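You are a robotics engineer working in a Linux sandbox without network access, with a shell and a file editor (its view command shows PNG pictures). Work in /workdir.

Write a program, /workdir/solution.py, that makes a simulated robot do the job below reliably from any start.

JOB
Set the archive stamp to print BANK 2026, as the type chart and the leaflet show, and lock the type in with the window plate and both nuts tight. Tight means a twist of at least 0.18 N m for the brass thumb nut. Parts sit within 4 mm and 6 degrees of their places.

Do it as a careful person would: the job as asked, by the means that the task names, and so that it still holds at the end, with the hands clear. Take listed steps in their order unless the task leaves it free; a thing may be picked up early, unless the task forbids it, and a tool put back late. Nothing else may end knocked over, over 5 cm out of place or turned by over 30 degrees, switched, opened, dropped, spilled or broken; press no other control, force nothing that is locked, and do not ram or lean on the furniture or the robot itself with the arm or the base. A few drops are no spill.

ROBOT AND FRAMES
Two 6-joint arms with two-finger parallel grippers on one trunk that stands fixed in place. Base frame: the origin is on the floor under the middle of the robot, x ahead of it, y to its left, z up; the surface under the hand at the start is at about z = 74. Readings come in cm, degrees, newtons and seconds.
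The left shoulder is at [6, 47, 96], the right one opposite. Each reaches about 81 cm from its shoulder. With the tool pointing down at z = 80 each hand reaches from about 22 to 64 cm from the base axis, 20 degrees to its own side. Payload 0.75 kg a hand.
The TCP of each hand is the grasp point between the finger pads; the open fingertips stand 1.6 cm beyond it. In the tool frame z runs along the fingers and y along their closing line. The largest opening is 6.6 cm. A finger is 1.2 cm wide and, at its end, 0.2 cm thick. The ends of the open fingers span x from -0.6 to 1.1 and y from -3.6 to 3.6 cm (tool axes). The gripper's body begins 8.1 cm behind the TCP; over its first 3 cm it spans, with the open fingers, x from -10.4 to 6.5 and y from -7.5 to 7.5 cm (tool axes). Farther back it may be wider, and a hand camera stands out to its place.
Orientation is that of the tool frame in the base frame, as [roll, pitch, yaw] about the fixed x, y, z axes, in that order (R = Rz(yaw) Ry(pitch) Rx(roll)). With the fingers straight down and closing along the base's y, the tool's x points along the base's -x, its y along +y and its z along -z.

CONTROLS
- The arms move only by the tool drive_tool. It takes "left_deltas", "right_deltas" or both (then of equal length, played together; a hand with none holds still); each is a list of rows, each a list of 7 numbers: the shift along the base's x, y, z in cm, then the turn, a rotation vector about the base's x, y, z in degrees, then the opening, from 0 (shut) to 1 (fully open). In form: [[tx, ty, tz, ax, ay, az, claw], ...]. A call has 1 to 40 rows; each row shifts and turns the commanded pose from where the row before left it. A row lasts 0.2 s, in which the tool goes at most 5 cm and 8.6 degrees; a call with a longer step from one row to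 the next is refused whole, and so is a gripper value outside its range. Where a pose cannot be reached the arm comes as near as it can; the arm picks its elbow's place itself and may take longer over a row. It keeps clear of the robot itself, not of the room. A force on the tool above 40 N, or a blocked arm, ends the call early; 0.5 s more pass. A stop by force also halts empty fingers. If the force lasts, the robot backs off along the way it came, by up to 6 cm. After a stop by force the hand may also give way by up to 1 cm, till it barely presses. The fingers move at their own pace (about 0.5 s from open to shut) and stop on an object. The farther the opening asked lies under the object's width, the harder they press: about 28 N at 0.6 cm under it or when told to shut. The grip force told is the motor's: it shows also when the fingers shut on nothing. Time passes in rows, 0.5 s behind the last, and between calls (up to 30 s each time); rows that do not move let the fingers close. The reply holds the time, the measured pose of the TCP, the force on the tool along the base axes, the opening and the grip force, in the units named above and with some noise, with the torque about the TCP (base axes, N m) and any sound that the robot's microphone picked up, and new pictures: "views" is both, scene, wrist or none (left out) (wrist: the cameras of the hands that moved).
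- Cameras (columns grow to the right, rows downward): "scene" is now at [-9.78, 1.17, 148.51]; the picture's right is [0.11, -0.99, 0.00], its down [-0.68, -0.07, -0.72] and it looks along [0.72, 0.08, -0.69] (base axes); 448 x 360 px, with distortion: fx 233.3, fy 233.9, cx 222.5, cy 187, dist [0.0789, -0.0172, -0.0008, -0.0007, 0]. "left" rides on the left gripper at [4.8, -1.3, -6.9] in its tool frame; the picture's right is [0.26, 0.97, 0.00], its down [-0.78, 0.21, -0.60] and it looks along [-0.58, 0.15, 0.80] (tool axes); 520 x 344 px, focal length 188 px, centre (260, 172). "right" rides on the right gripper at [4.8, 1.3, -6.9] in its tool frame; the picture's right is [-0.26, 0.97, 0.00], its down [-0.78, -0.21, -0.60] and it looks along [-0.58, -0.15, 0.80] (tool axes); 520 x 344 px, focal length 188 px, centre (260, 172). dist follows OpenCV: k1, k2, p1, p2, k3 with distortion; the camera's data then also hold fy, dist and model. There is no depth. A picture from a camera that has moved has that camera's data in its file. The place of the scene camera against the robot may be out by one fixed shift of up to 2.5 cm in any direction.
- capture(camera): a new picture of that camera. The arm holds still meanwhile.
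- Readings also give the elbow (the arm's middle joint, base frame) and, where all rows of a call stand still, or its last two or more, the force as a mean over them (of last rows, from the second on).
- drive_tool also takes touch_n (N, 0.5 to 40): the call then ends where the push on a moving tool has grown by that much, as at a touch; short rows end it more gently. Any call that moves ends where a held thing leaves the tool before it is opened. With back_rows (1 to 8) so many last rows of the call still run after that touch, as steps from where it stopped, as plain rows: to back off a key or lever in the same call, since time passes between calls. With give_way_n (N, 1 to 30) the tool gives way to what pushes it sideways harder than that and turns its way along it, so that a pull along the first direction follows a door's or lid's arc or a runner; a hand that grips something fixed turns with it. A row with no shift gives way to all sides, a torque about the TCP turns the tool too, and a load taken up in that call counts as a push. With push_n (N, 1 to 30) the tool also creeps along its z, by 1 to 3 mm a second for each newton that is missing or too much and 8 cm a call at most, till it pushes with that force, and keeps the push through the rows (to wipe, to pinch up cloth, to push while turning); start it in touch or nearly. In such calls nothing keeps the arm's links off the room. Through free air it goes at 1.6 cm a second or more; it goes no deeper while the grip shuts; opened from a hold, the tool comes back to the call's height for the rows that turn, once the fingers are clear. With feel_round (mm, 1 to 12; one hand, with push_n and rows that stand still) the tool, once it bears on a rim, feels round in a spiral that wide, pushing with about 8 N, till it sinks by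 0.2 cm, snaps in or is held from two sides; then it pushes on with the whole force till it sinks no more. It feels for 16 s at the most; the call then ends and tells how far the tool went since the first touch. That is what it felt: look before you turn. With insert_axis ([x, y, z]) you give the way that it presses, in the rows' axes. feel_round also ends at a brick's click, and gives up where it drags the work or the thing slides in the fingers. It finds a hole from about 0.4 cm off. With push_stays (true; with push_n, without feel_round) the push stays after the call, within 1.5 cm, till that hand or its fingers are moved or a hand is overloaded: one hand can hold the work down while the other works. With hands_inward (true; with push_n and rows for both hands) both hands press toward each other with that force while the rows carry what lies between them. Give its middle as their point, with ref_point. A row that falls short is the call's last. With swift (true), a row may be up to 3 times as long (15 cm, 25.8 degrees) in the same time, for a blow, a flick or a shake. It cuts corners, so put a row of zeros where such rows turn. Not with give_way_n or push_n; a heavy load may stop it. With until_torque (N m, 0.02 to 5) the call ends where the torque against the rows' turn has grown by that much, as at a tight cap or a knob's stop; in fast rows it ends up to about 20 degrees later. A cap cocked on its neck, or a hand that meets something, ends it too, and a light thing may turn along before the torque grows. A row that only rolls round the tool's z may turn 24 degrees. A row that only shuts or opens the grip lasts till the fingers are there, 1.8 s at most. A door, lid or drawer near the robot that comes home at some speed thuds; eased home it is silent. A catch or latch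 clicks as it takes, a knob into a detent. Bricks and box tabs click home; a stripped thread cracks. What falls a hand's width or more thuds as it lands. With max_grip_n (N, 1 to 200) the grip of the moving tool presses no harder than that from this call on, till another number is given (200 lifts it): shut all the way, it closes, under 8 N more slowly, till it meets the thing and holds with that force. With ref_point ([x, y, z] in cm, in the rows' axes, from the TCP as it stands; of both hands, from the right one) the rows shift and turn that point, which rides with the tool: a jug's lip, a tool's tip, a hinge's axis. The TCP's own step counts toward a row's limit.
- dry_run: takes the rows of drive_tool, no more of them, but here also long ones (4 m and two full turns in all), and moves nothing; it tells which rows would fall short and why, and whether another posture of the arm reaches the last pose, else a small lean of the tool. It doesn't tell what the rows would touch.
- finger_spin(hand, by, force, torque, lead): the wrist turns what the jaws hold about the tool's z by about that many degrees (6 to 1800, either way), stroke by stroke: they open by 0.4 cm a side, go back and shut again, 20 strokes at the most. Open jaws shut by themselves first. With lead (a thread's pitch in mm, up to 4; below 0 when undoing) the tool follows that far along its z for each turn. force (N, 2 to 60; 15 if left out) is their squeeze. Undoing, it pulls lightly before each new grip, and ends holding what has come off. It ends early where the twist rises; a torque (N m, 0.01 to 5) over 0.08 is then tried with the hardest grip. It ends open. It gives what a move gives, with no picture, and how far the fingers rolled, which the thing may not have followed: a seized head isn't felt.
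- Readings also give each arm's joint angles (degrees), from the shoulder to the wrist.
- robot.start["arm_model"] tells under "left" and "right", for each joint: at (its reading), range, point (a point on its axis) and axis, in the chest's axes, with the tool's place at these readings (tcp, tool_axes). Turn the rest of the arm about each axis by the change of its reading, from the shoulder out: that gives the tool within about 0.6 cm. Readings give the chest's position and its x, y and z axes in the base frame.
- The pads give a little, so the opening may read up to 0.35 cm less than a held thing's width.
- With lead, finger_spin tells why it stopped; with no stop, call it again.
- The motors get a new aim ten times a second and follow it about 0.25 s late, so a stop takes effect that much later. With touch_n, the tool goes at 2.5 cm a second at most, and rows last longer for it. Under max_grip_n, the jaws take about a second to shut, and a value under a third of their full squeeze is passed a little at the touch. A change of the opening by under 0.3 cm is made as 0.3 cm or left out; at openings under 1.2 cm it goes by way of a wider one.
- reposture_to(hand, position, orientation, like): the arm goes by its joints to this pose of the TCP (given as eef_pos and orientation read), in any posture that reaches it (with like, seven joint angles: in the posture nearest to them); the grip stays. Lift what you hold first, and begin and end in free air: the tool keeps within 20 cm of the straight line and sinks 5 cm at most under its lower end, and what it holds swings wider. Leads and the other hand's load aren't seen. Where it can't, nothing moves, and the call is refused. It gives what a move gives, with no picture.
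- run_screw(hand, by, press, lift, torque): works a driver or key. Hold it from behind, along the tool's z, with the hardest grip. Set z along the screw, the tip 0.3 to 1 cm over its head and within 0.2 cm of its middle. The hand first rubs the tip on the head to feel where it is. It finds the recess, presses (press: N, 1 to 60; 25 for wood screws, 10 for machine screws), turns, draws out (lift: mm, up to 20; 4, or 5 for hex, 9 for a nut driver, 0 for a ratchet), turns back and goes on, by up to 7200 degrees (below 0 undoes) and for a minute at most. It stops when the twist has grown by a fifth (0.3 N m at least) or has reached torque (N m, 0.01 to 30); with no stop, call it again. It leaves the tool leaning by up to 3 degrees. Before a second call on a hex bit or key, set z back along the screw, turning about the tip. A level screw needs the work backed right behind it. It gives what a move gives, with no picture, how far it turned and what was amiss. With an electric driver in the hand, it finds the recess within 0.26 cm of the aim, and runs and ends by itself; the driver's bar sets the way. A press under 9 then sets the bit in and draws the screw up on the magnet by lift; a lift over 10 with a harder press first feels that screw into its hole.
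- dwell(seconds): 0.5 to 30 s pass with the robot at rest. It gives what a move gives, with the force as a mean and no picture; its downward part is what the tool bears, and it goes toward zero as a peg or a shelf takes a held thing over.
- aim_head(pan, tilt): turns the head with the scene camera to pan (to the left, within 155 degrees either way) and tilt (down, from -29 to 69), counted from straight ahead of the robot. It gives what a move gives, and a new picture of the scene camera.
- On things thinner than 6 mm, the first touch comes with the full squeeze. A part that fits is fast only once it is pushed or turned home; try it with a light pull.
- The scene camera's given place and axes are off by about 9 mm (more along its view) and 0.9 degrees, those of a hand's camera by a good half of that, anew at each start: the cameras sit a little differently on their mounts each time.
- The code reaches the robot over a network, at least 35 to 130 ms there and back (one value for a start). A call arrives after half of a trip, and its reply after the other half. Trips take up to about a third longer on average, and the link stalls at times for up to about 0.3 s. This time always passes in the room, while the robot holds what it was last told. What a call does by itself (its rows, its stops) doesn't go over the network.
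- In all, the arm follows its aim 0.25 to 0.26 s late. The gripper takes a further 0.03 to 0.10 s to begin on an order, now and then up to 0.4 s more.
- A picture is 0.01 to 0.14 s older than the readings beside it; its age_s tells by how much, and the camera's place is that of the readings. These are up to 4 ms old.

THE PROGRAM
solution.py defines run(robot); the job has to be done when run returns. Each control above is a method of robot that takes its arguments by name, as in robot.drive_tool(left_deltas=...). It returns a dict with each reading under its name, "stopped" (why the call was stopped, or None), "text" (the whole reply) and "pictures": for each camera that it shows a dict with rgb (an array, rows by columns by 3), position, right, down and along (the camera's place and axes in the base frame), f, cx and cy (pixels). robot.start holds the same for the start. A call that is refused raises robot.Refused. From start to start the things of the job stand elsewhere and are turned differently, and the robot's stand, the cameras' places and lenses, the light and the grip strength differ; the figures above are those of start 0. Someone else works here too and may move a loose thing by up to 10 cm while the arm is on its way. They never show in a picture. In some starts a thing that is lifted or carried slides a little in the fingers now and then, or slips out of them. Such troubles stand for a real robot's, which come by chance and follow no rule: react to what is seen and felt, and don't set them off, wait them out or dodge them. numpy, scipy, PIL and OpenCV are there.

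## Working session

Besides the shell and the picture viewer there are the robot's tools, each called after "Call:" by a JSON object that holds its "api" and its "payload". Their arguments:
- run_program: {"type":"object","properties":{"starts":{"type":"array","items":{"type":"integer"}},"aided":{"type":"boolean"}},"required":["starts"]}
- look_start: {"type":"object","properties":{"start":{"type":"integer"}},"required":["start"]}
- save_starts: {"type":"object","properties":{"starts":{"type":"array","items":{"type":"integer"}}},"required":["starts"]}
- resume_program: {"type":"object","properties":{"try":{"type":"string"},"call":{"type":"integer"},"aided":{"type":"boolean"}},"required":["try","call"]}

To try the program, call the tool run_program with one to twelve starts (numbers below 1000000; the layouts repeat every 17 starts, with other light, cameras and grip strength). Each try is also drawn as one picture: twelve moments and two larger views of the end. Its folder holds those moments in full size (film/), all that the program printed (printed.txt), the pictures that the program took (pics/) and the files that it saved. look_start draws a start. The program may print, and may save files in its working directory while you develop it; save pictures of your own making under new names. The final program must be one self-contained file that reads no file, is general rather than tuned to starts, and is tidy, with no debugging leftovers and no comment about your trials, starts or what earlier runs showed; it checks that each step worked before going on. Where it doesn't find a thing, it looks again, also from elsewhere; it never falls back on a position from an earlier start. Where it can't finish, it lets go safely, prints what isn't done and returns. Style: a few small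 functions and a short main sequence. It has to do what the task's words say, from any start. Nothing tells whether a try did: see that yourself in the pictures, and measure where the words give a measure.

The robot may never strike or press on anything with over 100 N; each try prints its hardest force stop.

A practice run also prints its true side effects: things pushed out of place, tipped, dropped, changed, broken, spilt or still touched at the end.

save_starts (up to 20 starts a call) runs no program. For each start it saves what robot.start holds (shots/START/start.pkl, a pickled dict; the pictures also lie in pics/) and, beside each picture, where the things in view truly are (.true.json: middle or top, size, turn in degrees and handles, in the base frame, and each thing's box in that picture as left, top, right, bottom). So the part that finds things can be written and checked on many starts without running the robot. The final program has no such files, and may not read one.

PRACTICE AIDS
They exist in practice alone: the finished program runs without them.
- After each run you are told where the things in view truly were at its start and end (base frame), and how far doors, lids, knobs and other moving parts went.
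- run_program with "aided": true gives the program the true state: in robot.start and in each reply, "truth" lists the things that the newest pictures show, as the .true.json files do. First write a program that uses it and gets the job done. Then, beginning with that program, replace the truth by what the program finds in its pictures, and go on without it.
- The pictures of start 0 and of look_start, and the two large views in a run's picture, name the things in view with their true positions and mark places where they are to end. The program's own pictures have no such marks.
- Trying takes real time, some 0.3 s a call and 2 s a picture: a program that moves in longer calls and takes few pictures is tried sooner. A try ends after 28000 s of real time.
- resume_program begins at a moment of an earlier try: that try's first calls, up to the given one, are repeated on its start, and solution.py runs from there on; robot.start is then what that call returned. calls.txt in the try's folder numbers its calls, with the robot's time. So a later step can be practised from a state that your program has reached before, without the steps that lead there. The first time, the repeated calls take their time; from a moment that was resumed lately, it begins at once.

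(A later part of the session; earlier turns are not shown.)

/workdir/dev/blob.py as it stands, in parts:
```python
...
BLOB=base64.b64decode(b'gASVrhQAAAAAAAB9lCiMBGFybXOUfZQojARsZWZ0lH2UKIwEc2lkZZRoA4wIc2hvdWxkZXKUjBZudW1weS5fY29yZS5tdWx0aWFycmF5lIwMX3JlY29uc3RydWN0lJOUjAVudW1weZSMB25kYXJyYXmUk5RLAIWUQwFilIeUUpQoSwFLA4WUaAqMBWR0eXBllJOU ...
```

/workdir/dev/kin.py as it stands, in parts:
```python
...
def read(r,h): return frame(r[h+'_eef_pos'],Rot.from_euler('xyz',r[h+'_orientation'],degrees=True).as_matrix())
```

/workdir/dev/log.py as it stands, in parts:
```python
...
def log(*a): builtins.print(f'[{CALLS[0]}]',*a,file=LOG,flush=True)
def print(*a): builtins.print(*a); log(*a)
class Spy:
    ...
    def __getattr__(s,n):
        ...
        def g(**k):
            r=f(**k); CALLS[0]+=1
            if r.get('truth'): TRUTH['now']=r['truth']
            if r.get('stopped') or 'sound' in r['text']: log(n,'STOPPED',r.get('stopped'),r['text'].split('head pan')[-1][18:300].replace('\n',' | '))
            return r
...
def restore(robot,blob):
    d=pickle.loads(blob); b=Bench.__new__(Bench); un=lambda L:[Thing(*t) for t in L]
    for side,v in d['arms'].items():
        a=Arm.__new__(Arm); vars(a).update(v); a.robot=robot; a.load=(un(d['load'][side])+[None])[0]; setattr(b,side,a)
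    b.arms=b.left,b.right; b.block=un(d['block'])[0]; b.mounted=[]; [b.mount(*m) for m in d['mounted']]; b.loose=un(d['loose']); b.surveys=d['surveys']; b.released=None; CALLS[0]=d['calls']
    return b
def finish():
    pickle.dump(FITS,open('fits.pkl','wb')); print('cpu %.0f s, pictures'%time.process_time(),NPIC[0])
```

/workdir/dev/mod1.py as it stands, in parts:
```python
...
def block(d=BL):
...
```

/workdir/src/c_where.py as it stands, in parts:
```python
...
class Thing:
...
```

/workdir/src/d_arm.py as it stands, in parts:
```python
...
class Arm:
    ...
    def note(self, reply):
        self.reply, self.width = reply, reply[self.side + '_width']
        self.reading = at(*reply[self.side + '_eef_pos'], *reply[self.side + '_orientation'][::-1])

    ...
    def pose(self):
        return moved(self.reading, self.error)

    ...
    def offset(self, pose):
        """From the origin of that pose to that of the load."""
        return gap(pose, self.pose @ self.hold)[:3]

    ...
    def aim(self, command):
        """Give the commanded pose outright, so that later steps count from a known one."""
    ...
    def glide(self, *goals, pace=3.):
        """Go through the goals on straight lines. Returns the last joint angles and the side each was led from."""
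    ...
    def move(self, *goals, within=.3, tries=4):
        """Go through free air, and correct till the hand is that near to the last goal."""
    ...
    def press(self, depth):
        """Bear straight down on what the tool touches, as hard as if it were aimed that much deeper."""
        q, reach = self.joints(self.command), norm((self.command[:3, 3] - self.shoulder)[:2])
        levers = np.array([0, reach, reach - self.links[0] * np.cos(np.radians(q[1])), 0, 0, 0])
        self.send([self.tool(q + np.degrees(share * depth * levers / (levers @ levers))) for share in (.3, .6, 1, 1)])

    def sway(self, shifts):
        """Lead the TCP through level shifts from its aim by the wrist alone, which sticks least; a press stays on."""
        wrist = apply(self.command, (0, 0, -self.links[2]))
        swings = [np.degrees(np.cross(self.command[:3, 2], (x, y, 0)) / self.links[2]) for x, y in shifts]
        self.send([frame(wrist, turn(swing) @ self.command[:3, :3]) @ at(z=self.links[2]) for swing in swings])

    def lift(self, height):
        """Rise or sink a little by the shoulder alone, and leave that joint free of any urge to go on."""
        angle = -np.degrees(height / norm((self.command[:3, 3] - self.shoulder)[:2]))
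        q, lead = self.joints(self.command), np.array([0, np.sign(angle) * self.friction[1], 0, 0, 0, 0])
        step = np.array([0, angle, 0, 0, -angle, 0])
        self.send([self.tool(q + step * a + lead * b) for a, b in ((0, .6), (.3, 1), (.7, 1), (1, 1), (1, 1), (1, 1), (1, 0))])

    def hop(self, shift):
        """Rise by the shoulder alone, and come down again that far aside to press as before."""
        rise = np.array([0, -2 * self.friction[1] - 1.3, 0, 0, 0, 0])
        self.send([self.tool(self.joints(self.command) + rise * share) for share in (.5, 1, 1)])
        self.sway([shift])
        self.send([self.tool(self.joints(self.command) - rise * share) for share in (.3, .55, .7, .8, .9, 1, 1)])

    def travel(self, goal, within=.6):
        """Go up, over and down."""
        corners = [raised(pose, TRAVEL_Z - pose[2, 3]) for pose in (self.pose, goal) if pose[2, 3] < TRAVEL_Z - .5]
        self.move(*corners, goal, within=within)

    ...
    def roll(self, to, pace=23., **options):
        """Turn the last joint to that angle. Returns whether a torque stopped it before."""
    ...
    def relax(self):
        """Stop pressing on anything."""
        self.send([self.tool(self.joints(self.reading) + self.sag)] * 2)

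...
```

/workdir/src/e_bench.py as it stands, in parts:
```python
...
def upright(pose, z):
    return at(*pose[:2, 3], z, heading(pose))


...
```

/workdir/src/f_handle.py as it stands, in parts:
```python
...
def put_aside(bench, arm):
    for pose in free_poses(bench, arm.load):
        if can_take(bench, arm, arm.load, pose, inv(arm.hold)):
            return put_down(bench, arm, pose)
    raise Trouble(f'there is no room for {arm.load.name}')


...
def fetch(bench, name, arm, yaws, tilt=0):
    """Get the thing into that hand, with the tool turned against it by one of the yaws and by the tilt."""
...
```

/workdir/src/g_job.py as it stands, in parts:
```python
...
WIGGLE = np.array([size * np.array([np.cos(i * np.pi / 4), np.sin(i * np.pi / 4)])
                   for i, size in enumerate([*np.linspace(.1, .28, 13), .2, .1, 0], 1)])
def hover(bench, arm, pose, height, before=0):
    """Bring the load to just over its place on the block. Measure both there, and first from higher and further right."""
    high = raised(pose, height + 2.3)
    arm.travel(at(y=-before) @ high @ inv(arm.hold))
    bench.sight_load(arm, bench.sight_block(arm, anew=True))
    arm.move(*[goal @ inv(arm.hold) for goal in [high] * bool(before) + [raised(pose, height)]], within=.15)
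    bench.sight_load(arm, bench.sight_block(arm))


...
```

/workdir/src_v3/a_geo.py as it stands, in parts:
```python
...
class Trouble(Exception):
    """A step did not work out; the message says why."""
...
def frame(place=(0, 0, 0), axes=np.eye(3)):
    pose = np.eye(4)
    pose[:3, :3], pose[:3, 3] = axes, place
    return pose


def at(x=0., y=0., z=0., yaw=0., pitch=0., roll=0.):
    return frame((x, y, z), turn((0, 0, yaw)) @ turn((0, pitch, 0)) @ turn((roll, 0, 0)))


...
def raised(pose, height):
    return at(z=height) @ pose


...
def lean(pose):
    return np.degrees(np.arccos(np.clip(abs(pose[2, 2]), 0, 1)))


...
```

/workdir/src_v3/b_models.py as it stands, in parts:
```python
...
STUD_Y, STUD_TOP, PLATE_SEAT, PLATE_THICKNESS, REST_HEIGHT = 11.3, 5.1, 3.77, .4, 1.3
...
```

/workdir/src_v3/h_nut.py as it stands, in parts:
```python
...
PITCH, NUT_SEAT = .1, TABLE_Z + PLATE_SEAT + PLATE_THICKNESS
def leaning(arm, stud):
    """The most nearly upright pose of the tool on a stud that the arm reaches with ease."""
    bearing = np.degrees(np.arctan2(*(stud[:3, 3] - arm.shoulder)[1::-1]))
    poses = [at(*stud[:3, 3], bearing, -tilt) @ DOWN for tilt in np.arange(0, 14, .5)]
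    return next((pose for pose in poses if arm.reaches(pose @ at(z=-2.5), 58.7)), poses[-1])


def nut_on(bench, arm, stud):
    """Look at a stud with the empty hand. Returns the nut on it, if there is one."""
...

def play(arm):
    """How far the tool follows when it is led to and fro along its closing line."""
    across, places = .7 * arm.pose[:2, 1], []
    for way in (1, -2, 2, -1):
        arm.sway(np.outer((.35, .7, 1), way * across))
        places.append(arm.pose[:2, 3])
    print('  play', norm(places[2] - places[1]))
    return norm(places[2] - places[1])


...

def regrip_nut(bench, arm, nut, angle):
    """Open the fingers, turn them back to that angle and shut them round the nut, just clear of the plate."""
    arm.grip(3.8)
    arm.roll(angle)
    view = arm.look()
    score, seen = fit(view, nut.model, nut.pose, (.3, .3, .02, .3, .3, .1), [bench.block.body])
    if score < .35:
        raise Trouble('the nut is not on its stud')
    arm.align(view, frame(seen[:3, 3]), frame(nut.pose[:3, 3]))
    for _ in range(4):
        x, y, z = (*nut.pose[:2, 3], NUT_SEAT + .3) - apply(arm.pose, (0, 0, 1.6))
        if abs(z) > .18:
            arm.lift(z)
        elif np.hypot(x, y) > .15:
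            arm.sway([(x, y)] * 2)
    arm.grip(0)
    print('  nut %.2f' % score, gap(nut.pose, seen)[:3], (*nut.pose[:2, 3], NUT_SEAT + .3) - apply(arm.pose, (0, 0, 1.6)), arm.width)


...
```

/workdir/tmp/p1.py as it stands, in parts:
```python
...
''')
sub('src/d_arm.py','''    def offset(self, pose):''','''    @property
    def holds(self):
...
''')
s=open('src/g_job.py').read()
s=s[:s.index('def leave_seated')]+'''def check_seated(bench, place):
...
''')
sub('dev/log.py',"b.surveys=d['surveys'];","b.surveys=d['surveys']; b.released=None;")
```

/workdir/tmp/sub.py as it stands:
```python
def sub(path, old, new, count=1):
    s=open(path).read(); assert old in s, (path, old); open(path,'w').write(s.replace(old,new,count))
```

```bash
cd /workdir && cat > tmp/p2.py <<'EOF'
import sys; sys.path.insert(0,'tmp')
from sub import sub
s=open('src/h_nut.py').read()
i=s.index('def play(arm)'); j=s.index('def regrip_nut')
s=s[:i]+'''def catch_thread(arm, spot):
    """Rub the nut lightly round the end of the stud, turn it, and pull. Returns whether the thread holds it."""
    arm.glide(at(*-arm.offset(spot)) @ arm.pose, pace=.3)
    arm.press(.4)
    arm.sway(np.r_[WIGGLE * 1.6, WIGGLE * -1.2])
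    before, landed = arm.twist, arm.offset(spot)
    arm.press(.3)
    arm.roll(before + 110, 12, until_torque=.15)
    arm.relax()
    low = arm.pose[2, 3]
    arm.lift(.9)
    rise = arm.pose[2, 3] - low
    print('  thread', landed, 'rise %.2f' % rise)
    if rise > .28:
        arm.roll(before - 60, 12)
        arm.move(raised(arm.pose, 2), within=1)
    return rise <= .28


def start_nut(bench, arm, stud):
    """Fetch a nut and get it into the thread, aiming a little differently each time."""
    error, tool = arm.error, leaning(arm, stud)
    for x, y in ((0, 0), (0, 0), (.2, 0), (-.2, 0), (0, .2), (0, -.2)):
        fetch(bench, 'nut', arm, sorted(range(-180, 180, 15), key=abs), -lean(tool))
        arm.error = error
        arm.aim(arm.command)
        hover(bench, arm, frame(stud[:3, 3], (tool @ arm.hold)[:3, :3]), .6)
        if catch_thread(arm, stud @ at(x, y)) and arm.holds:
            arm.lift(-.9)
            arm.roll(160, 12, until_torque=.15)
            arm.relax()
            arm.load = None
            return Thing('nut', raised(upright(stud, stud[2, 3]), -.35))
    raise Trouble('the nut does not go onto the stud')


'''+s[j:]
open('src/h_nut.py','w').write(s)
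s=open('src/d_arm.py').read()
i=s.index('    def hop('); j=s.index('    def travel(')
open('src/d_arm.py','w').write(s[:i]+s[j:])
sub('src/g_job.py','high = raised(pose, height + 2.3)','high = raised(pose, height + (3.5 if before else 2.3))')
EOF
python tmp/p2.py; cat > dev/r17.py <<'EOF'
def nt(arm,stud):
    r=arm.robot.capture(camera=arm.side)
    n=[t for t in r['truth'] if t['name'].startswith('brass')]
    b=[t for t in r['truth'] if t['name'].startswith('stamp')]
    if b: TRUTH['b']=np.array(b[0]['centre'])+(0,np.sign(stud[1,3]-10)*11.3,3.03)
    n=min(n,key=lambda t:norm(np.array(t['centre'])-TRUTH['b'])) if n else None
    return '%s~%s/%s/%s'%(arm.offset(stud) if arm.load else '',n and np.array(n['centre'])-TRUTH['b'],n and n['tilt'],n and n['yaw'])
def run(robot):
    robot=Spy(robot)
    np.set_printoptions(formatter={'float':lambda v:('%.2f'%v).replace('0.','.')})
    try:
        bench=restore(robot,BLOB)
        for a in bench.arms: a.note(robot.start)
        arm=bench.right; stud=bench.block.pose@at(0,-STUD_Y,STUD_TOP)
        nut_on(bench,arm,stud)
        error, tool = arm.error, leaning(arm, stud)
        for trial in range(9):
            fetch(bench, 'nut', arm, sorted(range(-180, 180, 15), key=abs), -lean(tool))
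            arm.error = error
            arm.aim(arm.command)
            hover(bench, arm, frame(stud[:3, 3], (tool @ arm.hold)[:3, :3]), .6)
            print('hover',nt(arm,stud))
            if catch_thread(arm,stud):
                arm.roll(-60,12); arm.move(raised(arm.pose, 2), within=1)
            if trial%3==2: put_aside(bench,arm)
        nut=start_nut(bench,arm,stud)
        for k in range(8):
            regrip_nut(bench, arm, nut, -160)
            T=[]
            for to in ((160,) if k<5 else range(-120,161,40)):
                arm.roll(to,10); T.append(arm.reply['right_torque'][2])
            nut.pose=raised(nut.pose,-min(.089,max(nut.pose[2,3]-NUT_SEAT,0)))
            if k>4: print('stroke %s'%np.array(T),nt(arm,stud))
    except Exception: print(traceback.format_exc())
    finish()
EOF
./res.sh 043_start4 p dev/r17.py
```

```text
resume at call 335
```

Call:
{"api": "resume_program", "payload": {"try": "043_start4", "call": 335, "aided": true}}

```text
start 4: the program ran to its end; ended at 798 s after 100 calls; force stops 1, the hardest at 40 N; side effects: stamp nut is still touched; picture: runs/047_start4/film.png
truly, at the start (base frame, cm): letter b type middle [37.3, 27.4, 75.3], turned -61.0 degrees; letter a type middle [35.0, -12.7, 75.3], turned -122.0 degrees; letter n type middle [30.8, 43.5, 75.3], turned -87.0 degrees; letter k type middle [40.1, -12.1, 75.3], turned -94.0 degrees; type spacer middle [30.4, 20.6, 75.0], turned -122.0 degrees; figure two type middle [56.4, -4.0, 75.3], turned -111.0 degrees; figure nought type middle [53.3, 21.3, 75.3], turned -91.0 degrees; figure two type middle [51.6, 36.3, 75.3], turned -60.0 degrees; figure six type middle [54.1, -10.1, 75.3], turned -101.0 degrees; window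 plate middle [60.1, 33.8, 75.5], turned -91.0 degrees; brass thumb nut middle [61.6, -5.4, 74.5], turned 65.0 degrees; brass thumb nut middle [58.3, -17.9, 74.5], turned 117.0 degrees; figure five type middle [43.0, 36.5, 75.3], turned -86.0 degrees; letter x type middle [49.0, -16.5, 75.3], turned -97.0 degrees; stamp block middle [45.0, 10.0, 76.6], turned -90.0 degrees; plate rest middle [60.1, 33.8, 74.6], turned -91.0 degrees
truly, at the end (base frame, cm): letter b type middle [44.9, 3.3, 78.3], turned -90.0 degrees; letter a type middle [44.9, 5.2, 78.3], turned -90.0 degrees; letter n type middle [44.9, 7.1, 78.3], turned -90.0 degrees; letter k type middle [44.9, 8.9, 78.3], turned -90.0 degrees; type spacer middle [44.9, 10.3, 78.0], turned -90.0 degrees; figure two type middle [44.9, 14.8, 78.3], turned -90.0 degrees; figure nought type middle [44.9, 13.2, 78.3], turned -90.0 degrees; figure two type middle [44.9, 11.6, 78.3], turned -90.0 degrees; figure six type middle [44.9, 16.4, 78.3], turned -90.0 degrees; window plate middle [44.8, 10.0, 78.0], turned -90.0 degrees; brass thumb nut middle [61.6, -5.4, 74.5], turned 65.0 degrees; brass thumb nut middle [44.9, -1.4, 79.3], turned 46.0 degrees; stamp block middle [44.9, 9.9, 76.6], turned -90.0 degrees; letter x type middle [49.0, -16.5, 75.3], turned -97.0 degrees; figure five type middle [43.0, 36.5, 75.3], turned -86.0 degrees; plate rest middle [60.1, 33.8, 74.6], turned -91.0 degrees
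  brass 1.1636074
hover [-.05 .05 .60]~[-.20 .00 .67]/2/168.0
  thread [.17 -.26 -.50] rise 0.21
hover [-.09 -.05 .61]~[-.10 .00 .57]/3/156.0
  thread [.26 -.01 -.31] rise 0.02
hover [-.02 .14 .70]~[-.20 .10 .57]/5/155.0
  thread [.16 -.11 -.37] rise 0.08
hover [-.07 .11 .67]~[-.10 .20 .67]/1/156.0
  thread [.14 -.07 -.45] rise 0.17
hover [-.10 .12 .59]~[-.20 .20 .57]/3/156.0
Traceback (most recent call last):
  File "solution.py", line 1317, in run
    if catch_thread(arm,stud):
       ~~~~~~~~~~~~^^^^^^^^^^
  File "solution.py", line 1104, in catch_thread
    arm.lift(.9)
    ~~~~~~~~^^^^
  File "solution.py", line 666, in lift
    self.send([self.tool(q + step * a + lead * b) for a, b in ((0, .6), (.3, 1), (.7, 1), (1, 1), (1, 1), (1, 1), (1, 0))])
    ~~~~~~~~~^^^^^^^^^^^^^^^^^^^^^^^^^^^^^^^^^^^^^^^^^^^^^^^^^^^^^^^^^^^^^^^^^^^^^^^^^^^^^^^^^^^^^^^^^^^^^^^^^^^^^^^^^^^^^^
  File "solution.py", line 609, in send
    raise Trouble(reason)
<run_path>.Trouble: stopped in row 6 (right hand): the force on the tool passed its limit at 40 N (the readings are from after the stop); the commanded pose is now the measured one

cpu 18 s, pictures 16
```

```bash
cd /workdir && awk -F'[][]' '$2>=56 && $2<=68' runs/043_start8/dev.txt | grep -v "recognise\|fit block" | cut -c1-230; cat > tmp/p3.py <<'EOF'
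import sys; sys.path.insert(0,'tmp')
from sub import sub
sub('dev/log.py',"            if r.get('truth'): TRUTH","""            for sd in ('left','right'):
                if sd+'_ft_force' in r and norm(r[sd+'_ft_force'])>24: log('   FORCE',sd,np.array(r[sd+'_ft_force']),n)
            if r.get('truth'): TRUTH""")
sub('src/h_nut.py','''    arm.lift(.9)
''','''    arm.press(-2.3)
''')
sub('src/h_nut.py','''            arm.lift(-.9)
''','''            arm.press(2.3)
''')
sub('src/d_arm.py','''"""Bear straight down on what the tool touches, as hard as if it were aimed that much deeper."""''','''"""Bear straight down on what the tool touches, as hard as if it were aimed that much deeper; below 0, pull."""''')
EOF
python tmp/p3.py;  ./res.sh 043_start4 p dev/r17.py
```

```text
[56]   l to [44.68 3.38 81.56] off [-0.06 -0.07 0.05 -0.37 0.16 0.11] w 2.09 sag [-0.06 -1.47 -0.37 -0.01 -0.14 -0.03] fr [0.13 1.03 0.46 0.11 0.21 0.34]
[57]    error l [0.05 -0.54 -0.33 1.69 -0.69 -0.67]
[57]    fit B 0.90 [-0.01 0.02 0.04 -0.26 0.08 0.13]
[58]   l to [44.70 3.35 81.32] off [0.07 -0.14 -0.00 -0.10 -0.27 0.01] w 2.09 sag [-0.08 -1.37 -0.49 0.30 0.02 -0.05] fr [0.13 1.04 0.45 0.12 0.20 0.34]
[58]   type [0.40 0.70 1.10 10.00] [0.48 0.55 1.10]
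[59]   l to [44.70 3.35 79.97] off [0.06 -0.08 0.52 -0.19 -0.57 0.12] w 2.09 sag [-0.08 -1.37 -0.49 0.30 0.02 -0.05] fr [0.13 1.04 0.45 0.12 0.20 0.34]
[59]   type [0.40 0.70 -0.25 10.00] [0.49 0.61 0.27]
[60]   l to [43.50 3.29 80.29] off [0.80 0.24 0.11 -0.07 -1.17 0.34] w 2.09 sag [-0.08 -1.37 -0.49 0.30 0.02 -0.05] fr [0.13 1.04 0.45 0.12 0.20 0.34]
[60]   type [-0.80 0.70 0.07 10.00] [0.05 0.94 0.19]
[61]   l to [44.25 3.33 79.75] off [0.58 0.06 0.52 -0.27 -1.09 -0.03] w 2.09 sag [-0.08 -1.37 -0.49 0.30 0.02 -0.05] fr [0.13 1.04 0.45 0.12 0.20 0.34]
[61]   type [-0.60 0.70 -0.25 0.00] [0.04 0.75 0.27]
[62]   l to [44.91 2.16 79.90] off [0.14 0.61 0.33 0.59 -0.25 0.05] w 2.09 sag [-0.08 -1.37 -0.49 0.30 0.02 -0.05] fr [0.13 1.04 0.45 0.12 0.20 0.34]
[62]   type [0.00 -0.50 -0.10 0.00] [0.16 0.14 0.23]
[63] drive_tool STOPPED stopped in row 4 (left hand): the force on the tool passed its limit at 40 N (the readings are from after the stop); the commanded pose is now the measured one 3] | stops so far: 1, the hardest at 40 N | st
[64] Trouble: stopped in row 4 (left hand): the force on the tool passed its limit at 40 N (the readings are from after the stop); the commanded pose is now the measured one.
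[65]   l to [45.13 2.72 84.19] off [-0.00 0.10 -0.69 0.68 0.32 0.30] w 2.09 sag [-0.08 -1.37 -0.49 0.30 0.02 -0.05] fr [0.13 1.04 0.45 0.12 0.20 0.34]
[66]    grip 6.6 6.61
[67]   l to [44.70 0.35 83.82] off [-0.04 0.07 0.16 0.20 -0.35 -0.09] w 2.09 sag [-0.08 -1.81 -0.22 0.20 -0.13 0.10] fr [0.13 1.13 0.39 0.13 0.17 0.31]
[68]    error l [0.23 -0.58 -0.38 1.75 -0.74 -0.10]
[68]    fit B 0.92 [-0.00 0.04 -0.02 1.36 0.20 0.11]
resume at call 335
```

Call:
{"api": "resume_program", "payload": {"try": "043_start4", "call": 335, "aided": true}}

```text
start 4: the program ran to its end; ended at 801 s after 101 calls; force stops 0; side effects: stamp nut is still touched; picture: runs/048_start4/film.png
truly, at the start (base frame, cm): letter b type middle [37.3, 27.4, 75.3], turned -61.0 degrees; letter a type middle [35.0, -12.7, 75.3], turned -122.0 degrees; letter n type middle [30.8, 43.5, 75.3], turned -87.0 degrees; letter k type middle [40.1, -12.1, 75.3], turned -94.0 degrees; type spacer middle [30.4, 20.6, 75.0], turned -122.0 degrees; figure two type middle [56.4, -4.0, 75.3], turned -111.0 degrees; figure nought type middle [53.3, 21.3, 75.3], turned -91.0 degrees; figure two type middle [51.6, 36.3, 75.3], turned -60.0 degrees; figure six type middle [54.1, -10.1, 75.3], turned -101.0 degrees; window plate middle [60.1, 33.8, 75.5], turned -91.0 degrees; brass thumb nut middle [61.6, -5.4, 74.5], turned 65.0 degrees; brass thumb nut middle [58.3, -17.9, 74.5], turned 117.0 degrees; figure five type middle [43.0, 36.5, 75.3], turned -86.0 degrees; letter x type middle [49.0, -16.5, 75.3], turned -97.0 degrees; stamp block middle [45.0, 10.0, 76.6], turned -90.0 degrees; plate rest middle [60.1, 33.8, 74.6], turned -91.0 degrees
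truly, at the end (base frame, cm): letter b type middle [45.0, 3.5, 78.3], turned -90.0 degrees; letter a type middle [45.1, 5.4, 78.3], turned -90.0 degrees; letter n type middle [45.0, 7.3, 78.3], turned -90.0 degrees; letter k type middle [45.0, 9.1, 78.3], turned -90.0 degrees; type spacer middle [45.0, 10.5, 78.0], turned -90.0 degrees; figure two type middle [45.0, 15.0, 78.3], turned -90.0 degrees; figure nought type middle [45.0, 13.4, 78.3], turned -90.0 degrees; figure two type middle [45.0, 11.8, 78.3], turned -90.0 degrees; figure six type middle [45.0, 16.6, 78.3], turned -90.0 degrees; window plate middle [45.0, 10.0, 78.0], turned -90.0 degrees; brass thumb nut middle [61.6, -5.4, 74.5], turned 65.0 degrees; brass thumb nut middle [45.2, -1.1, 81.9], turned -146.0 degrees; stamp block middle [45.0, 10.1, 76.6], turned -90.0 degrees; letter x type middle [49.0, -16.5, 75.3], turned -97.0 degrees; figure five type middle [43.0, 36.5, 75.3], turned -86.0 degrees; plate rest middle [60.1, 33.8, 74.6], turned -91.0 degrees
  brass 1.1726565
hover [-.11 .07 .55]~[-.30 .00 .57]/2/168.0
  thread [.17 -.30 -.54] rise 0.09
hover [-.07 .16 .67]~[-.10 .00 .57]/1/155.0
  thread [.03 -.07 -.44] rise 0.20
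hover [-.06 .02 .61]~[-.10 -.10 .57]/0/155.0
  thread [.10 -.08 -.43] rise 0.34
hover [-.15 .11 .61]~[-.10 .10 .67]/1/156.0
  thread [.00 -.10 -.75] rise 0.20
hover [-.01 .06 .66]~[-.20 .00 .67]/1/154.0
  thread [.04 -.20 -.59] rise 0.06
Traceback (most recent call last):
  File "solution.py", line 1314, in run
    fetch(bench, 'nut', arm, sorted(range(-180, 180, 15), key=abs), -lean(tool))
    ~~~~~^^^^^^^^^^^^^^^^^^^^^^^^^^^^^^^^^^^^^^^^^^^^^^^^^^^^^^^^^^^^^^^^^^^^^^^
  File "solution.py", line 935, in fetch
    put_aside(bench, holder)
    ~~~~~~~~~^^^^^^^^^^^^^^^
  File "solution.py", line 906, in put_aside
    raise Trouble(f'there is no room for {arm.load.name}')
<run_path>.Trouble: there is no room for nut

cpu 19 s, pictures 16
```

```bash
cd /workdir && ls && wc -l src/*.py && cat mk.sh res.sh && cat src/a_geo.py src/b_models.py
```

```text
__pycache__
dev
mk.sh
pics
res.sh
runs
shots
solution.py
src
src_v1
src_v2
src_v3
start0
tmp
   58 src/a_geo.py
  142 src/b_models.py
  210 src/c_vision.py
   90 src/c_where.py
  196 src/d_arm.py
  108 src/e_bench.py
  138 src/f_handle.py
  126 src/g_job.py
  110 src/h_nut.py
   50 src/i_main.py
 1228 total
#!/bin/bash
# mk.sh [dev main]: build solution.py
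cd /workdir
if [ -z "$1" ]; then cat src/*.py > solution.py; else cat src/*.py dev/log.py "$@" > solution.py; fi
python -m py_compile solution.py
#!/bin/bash
# res.sh RUN TAG main.py : build a solution that resumes from a checkpoint
cd /workdir
python - "$1" "$2" <<'PY'
import sys,base64,pickle
b=open(f'runs/{sys.argv[1]}/state_{sys.argv[2]}.pkl','rb').read()
open('dev/blob.py','w').write(f"import base64\nBLOB=base64.b64decode({base64.b64encode(b)!r})\n")
print('resume at call',pickle.loads(b)['calls'])
PY
./mk.sh dev/blob.py $3
import cv2
import numpy as np
from numpy.linalg import inv, norm
from scipy.spatial.transform import Rotation

TABLE_Z = 74.


class Trouble(Exception):
    """A step did not work out; the message says why."""


# ---------------------------------------------------------------- poses (4 x 4, cm and degrees)

def turn(vector):
    return Rotation.from_rotvec(vector, degrees=True).as_matrix()


def frame(place=(0, 0, 0), axes=np.eye(3)):
    pose = np.eye(4)
    pose[:3, :3], pose[:3, 3] = axes, place
    return pose


def at(x=0., y=0., z=0., yaw=0., pitch=0., roll=0.):
    return frame((x, y, z), turn((0, 0, yaw)) @ turn((0, pitch, 0)) @ turn((roll, 0, 0)))


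def apply(pose, points):
    return np.asarray(points) @ pose[:3, :3].T + pose[:3, 3]


def gap(a, b):
    """Shift and turn, along the outer axes, that lead from pose a to pose b."""
    return np.r_[b[:3, 3] - a[:3, 3], Rotation.from_matrix(b[:3, :3] @ a[:3, :3].T).as_rotvec(degrees=True)]


def is_near(a, b, x, y, z, degrees):
    return (abs(gap(a, b)) < (x, y, z, degrees, degrees, degrees)).all()


def moved(pose, step):
    return frame(pose[:3, 3] + step[:3], turn(step[3:]) @ pose[:3, :3])


def raised(pose, height):
    return at(z=height) @ pose


def heading(pose):
    return np.degrees(np.arctan2(pose[1, 0], pose[0, 0]))


def lean(pose):
    return np.degrees(np.arccos(np.clip(abs(pose[2, 2]), 0, 1)))


DOWN = at(pitch=180)


# ---------------------------------------------------------------- the shapes of the things
# Origins lie in the middle of the underside; x points to the back, y to the left.

TABLE, STEEL, WOOD, GREEN, BLACK = (98, 116, 128), (120, 118, 112), (160, 112, 60), (36, 54, 38), (35, 35, 35)
RED, WHITE, DARK, INK, BRASS = (125, 42, 34), (195, 192, 185), (62, 40, 38), (215, 170, 140), (140, 105, 35)
SHINE = (235, 235, 235)
FLOOR, RIM, HALF_WIDTH, HALF_LENGTH = 3., 3.7, 1.55, 7.5  # the channel in the block
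STUD_Y, STUD_TOP, PLATE_SEAT, PLATE_THICKNESS, REST_HEIGHT = 11.3, 5.1, 3.77, .4, 1.3
WIDTH = dict(B=1.8, A=1.9, N=1.9, K=1.8, X=1.9, spacer=1., **dict.fromkeys('0256', 1.6))
STROKES = {  # the mirrored faces of the type, as pairs of y and x in tenths of a millimetre
    'B': [[-45, 4, 16, 4, 37, 23, 38, 48, 14, 59, -47, 59, -47, -54, 16, -54, 41, -47, 48, -22, 35, -3, 11, 5]],
    'A': [[53, -60, 9, 63, -8, 63, -52, -59], [30, -20, -32, -20]],
    'N': [[45, 66, 48, -58, 33, -56, -36, 63, -52, 67, -48, -57]],
    'K': [[-43, 60, -44, -55], [40, 60, -30, -7], [-3, 6, 45, -56]],
    'X': [[47, 68, -52, -64], [-48, 71, 53, -66]],
    '0': [[-2, 72, 23, 64, 35, 31, 35, -25, 21, -56, -2, -63, -25, -56, -39, -25, -40, 30, -29, 62, -4, 72]],
    '2': [[-38, 44, -28, 61, -1, 68, 28, 61, 37, 38, 24, 10, -37, -47, -45, -63, 43, -61]],
    '5': [[35, 66, -35, 66, -39, 2, 4, 16, 32, 8, 42, -27, 32, -55, -7, -65, -43, -44]],
    '6': [[36, 53, 4, 71, -26, 57, -40, 18, -39, -29, -23, -56, 2, -64, 30, -56, 41, -25, 30, 7, 3, 14, -29, -2]]}


class Model:
    """Flat faces, each given as its corners and its colour."""

    def __init__(self, faces):
        self.faces, self.points = faces, np.concatenate([corners for corners, _ in faces])
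        self.starts = np.cumsum([0] + [len(corners) for corners, _ in faces])
        self.colours = np.float32([colour for _, colour in faces])
        normals = np.array([np.cross(corners, np.roll(corners, -1, 0)).sum(0) for corners, _ in faces])
        self.normals = normals / norm(normals, axis=1, keepdims=True)


def rect(xs, ys, z):
    """xs and ys are pairs of limits, or half sizes."""
    (x0, x1), (y0, y1) = ((-v, v) if np.isscalar(v) else sorted(v) for v in (xs, ys))
    return np.array([[x0, y0, z], [x1, y0, z], [x1, y1, z], [x0, y1, z]], float)


def ring(radius, z, y=0., corners=12):
    angles = np.arange(corners) * 2 * np.pi / corners
    return np.c_[radius * np.cos(angles), y + radius * np.sin(angles), np.full(corners, z)]


def prism(low, high, colour, shade=.7):
    side = np.multiply(colour, shade)
    walls = [(np.array([low[i - 1], low[i], high[i], high[i - 1]]), side) for i in range(len(low))]
    return [(high, colour), (low[::-1], side)] + walls


def box(xs, ys, z0, z1, colour, shade=.7):
    return prism(rect(xs, ys, z0), rect(xs, ys, z1), colour, shade)


def front(x, y, z0, z1):
    return np.array([[x, y, z0], [x, -y, z0], [x, -y, z1], [x, y, z1]])


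def placed(faces, pose):
    return [(apply(pose, corners), colour) for corners, colour in faces]


def window(outer, inner, z0, z1):
    """A steel frame. The bevels that face the front shine."""
    faces = [(rect((x, x + .06), y, z1 + .002), SHINE) for x, y in (inner, (-outer[0], outer[1]))]
    for s in (-1, 1):
        faces += box((s * inner[0], s * outer[0]), inner[1], z0, z1, STEEL)
        faces += box(outer[0], (s * inner[1], s * outer[1]), z0, z1, STEEL)
    return faces


def block_faces():
    faces = box(2.5, 13.1, 0, FLOOR - .2, WOOD)[2:] + prism(rect(2.5, 13.1, FLOOR - .2), rect(2.3, 12.9, FLOOR), WOOD, 1)
    faces += window((2.15, 12.8), (HALF_WIDTH, HALF_LENGTH), FLOOR, RIM)
    faces += box((-2.51, -2.15), 7.4, FLOOR - .2, FLOOR + .01, (170, 170, 165)) + [(front(-2.51, 3.4, 1, 2.3), STEEL)]
    for s in (-1, 1):
        rings = [ring(r, z, s * STUD_Y, 10) for r, z in ((.3, RIM), (.3, 4.1), (.3, 4.95), (.2, STUD_TOP))]
        for low, high, shade in zip(rings, rings[1:], (.7, 1.2, 1.1)):
            faces += prism(low, high, STEEL, shade)
        faces += box(3.83, (s * 13.15, s * 14.5), 0, 1.14, GREEN) + box(1.25, (s * 14.5, s * 16.66), 0, .2, GREEN)
        faces += [(ring(.5, .52, s * 15.66), STEEL)]
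        for xs in ((2.55, 3.83), (-2.55, -3.83)):
            faces += box(xs, (s * 9.98, s * 13.15), 0, 1.14, GREEN)
    return faces


def glyph_picture(name):
    strokes = [np.int32(stroke).reshape(-1, 2) + 100 for stroke in STROKES[name]]
    return cv2.polylines(np.zeros((200, 200), np.uint8), strokes, False, 1, 22)


def glyph(name, z):
    """The outline of a glyph, holes included, as one polygon."""
    loops = [cv2.approxPolyDP(c, 1.5, True)[:, 0] for c in cv2.findContours(glyph_picture(name), cv2.RETR_LIST, 1)[0]]
    y, x = (np.concatenate([np.r_[loop, loop[:1], loops[0][:1]] for loop in loops]).T - 100) / 100
    return np.c_[x, y, np.full(len(x), z)]


def type_faces(name):
    half = WIDTH.get(name, 1.75) / 2
    if name == 'spacer':
        faces = box(1.5, half, 0, .73, (104, 106, 106), .55) + box(1.1, half, .73, 2, (140, 142, 141), .53)
    else:
        faces = box(1.5, half, 0, .73, RED, .5) + box(1.1, half, .73, 2.6, RED, .62)
        faces += [(rect((-1.49, -1.1), half - .04, .735), WHITE), (front(-1.105, half - .04, 2.05, 2.39), WHITE)]
        faces += [(rect(1.035, half - .065, 2.602), DARK)]
        faces += [(glyph(name, 2.604), INK) if name in STROKES else (rect(.75, half - .35, 2.604), (135, 100, 85))]
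    return placed(faces, frame((0, 0, .036), np.eye(3) * .972))  # rounded edges make it look a little smaller


def plate_faces():
    holes = [(ring(.37, PLATE_THICKNESS + .002, y), (50, 55, 60)) for y in (-STUD_Y, STUD_Y)]
    return window((2.3, 12.8), (1.14, 7.54), 0, PLATE_THICKNESS) + holes


def rest_faces():
    return box(3, 11, 0, .3, WOOD) + [face for y in (-9, 9) for face in box(3, (y - .37, y + .37), .3, 1.29, WOOD)]


def nut_faces():
    faces = prism(ring(1.27, .15, 0, 20), ring(1.27, 1.07, 0, 20), BRASS, .6) + prism(ring(.8, 1.07), ring(.77, 1.1), BRASS)
    return faces + [(ring(.35, 1.102), (35, 30, 15))]


def finger_faces(width):
    """The ends of both fingers, in the tool frame."""
    base = np.array([[-1.16, 0, -3], [2, 0, -3], [1.79, 1.71, -3], [-.95, 1.71, -3]]) + (0, width / 2 + .1, 0)
    tip = np.array([[-.28, 0, 1.6], [.75, 0, 1.6], [.72, .2, 1.6], [-.25, .2, 1.6]]) + (0, width / 2 + .1, 0)
    return prism(base, tip, BLACK, 1) + prism(base[::-1] * (1, -1, 1), tip[::-1] * (1, -1, 1), BLACK, 1)


def finger_hulls(width):
    """Convex sets of points that enclose the whole fingers, in the tool frame."""
    parts = ([(.75, .22, 1.6), (-.28, .22, 1.6), (-2.2, 3.1, -7.5), (2, 1.7, -3), (2, 3.1, -7.5)],
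             [(1.7, 1.5, -2.2), (.1, 1.7, -3), (-.9, 3.4, -7.5), (2.6, 3.4, -7.5), (2.6, 2.3, -4.2), (2.35, 1.9, -3.2)])
    return [(np.r_[part, np.multiply(part, (1, 0, 1))] + (0, width / 2 + .09, 0)) * (1, s, 1)
            for part in parts for s in (-1, 1)]


MODELS = {name: Model(type_faces(name)) for name in (*WIDTH, 'type')}
MODELS.update(block=Model(block_faces()), plate=Model(plate_faces()), rest=Model(rest_faces()), nut=Model(nut_faces()))
```

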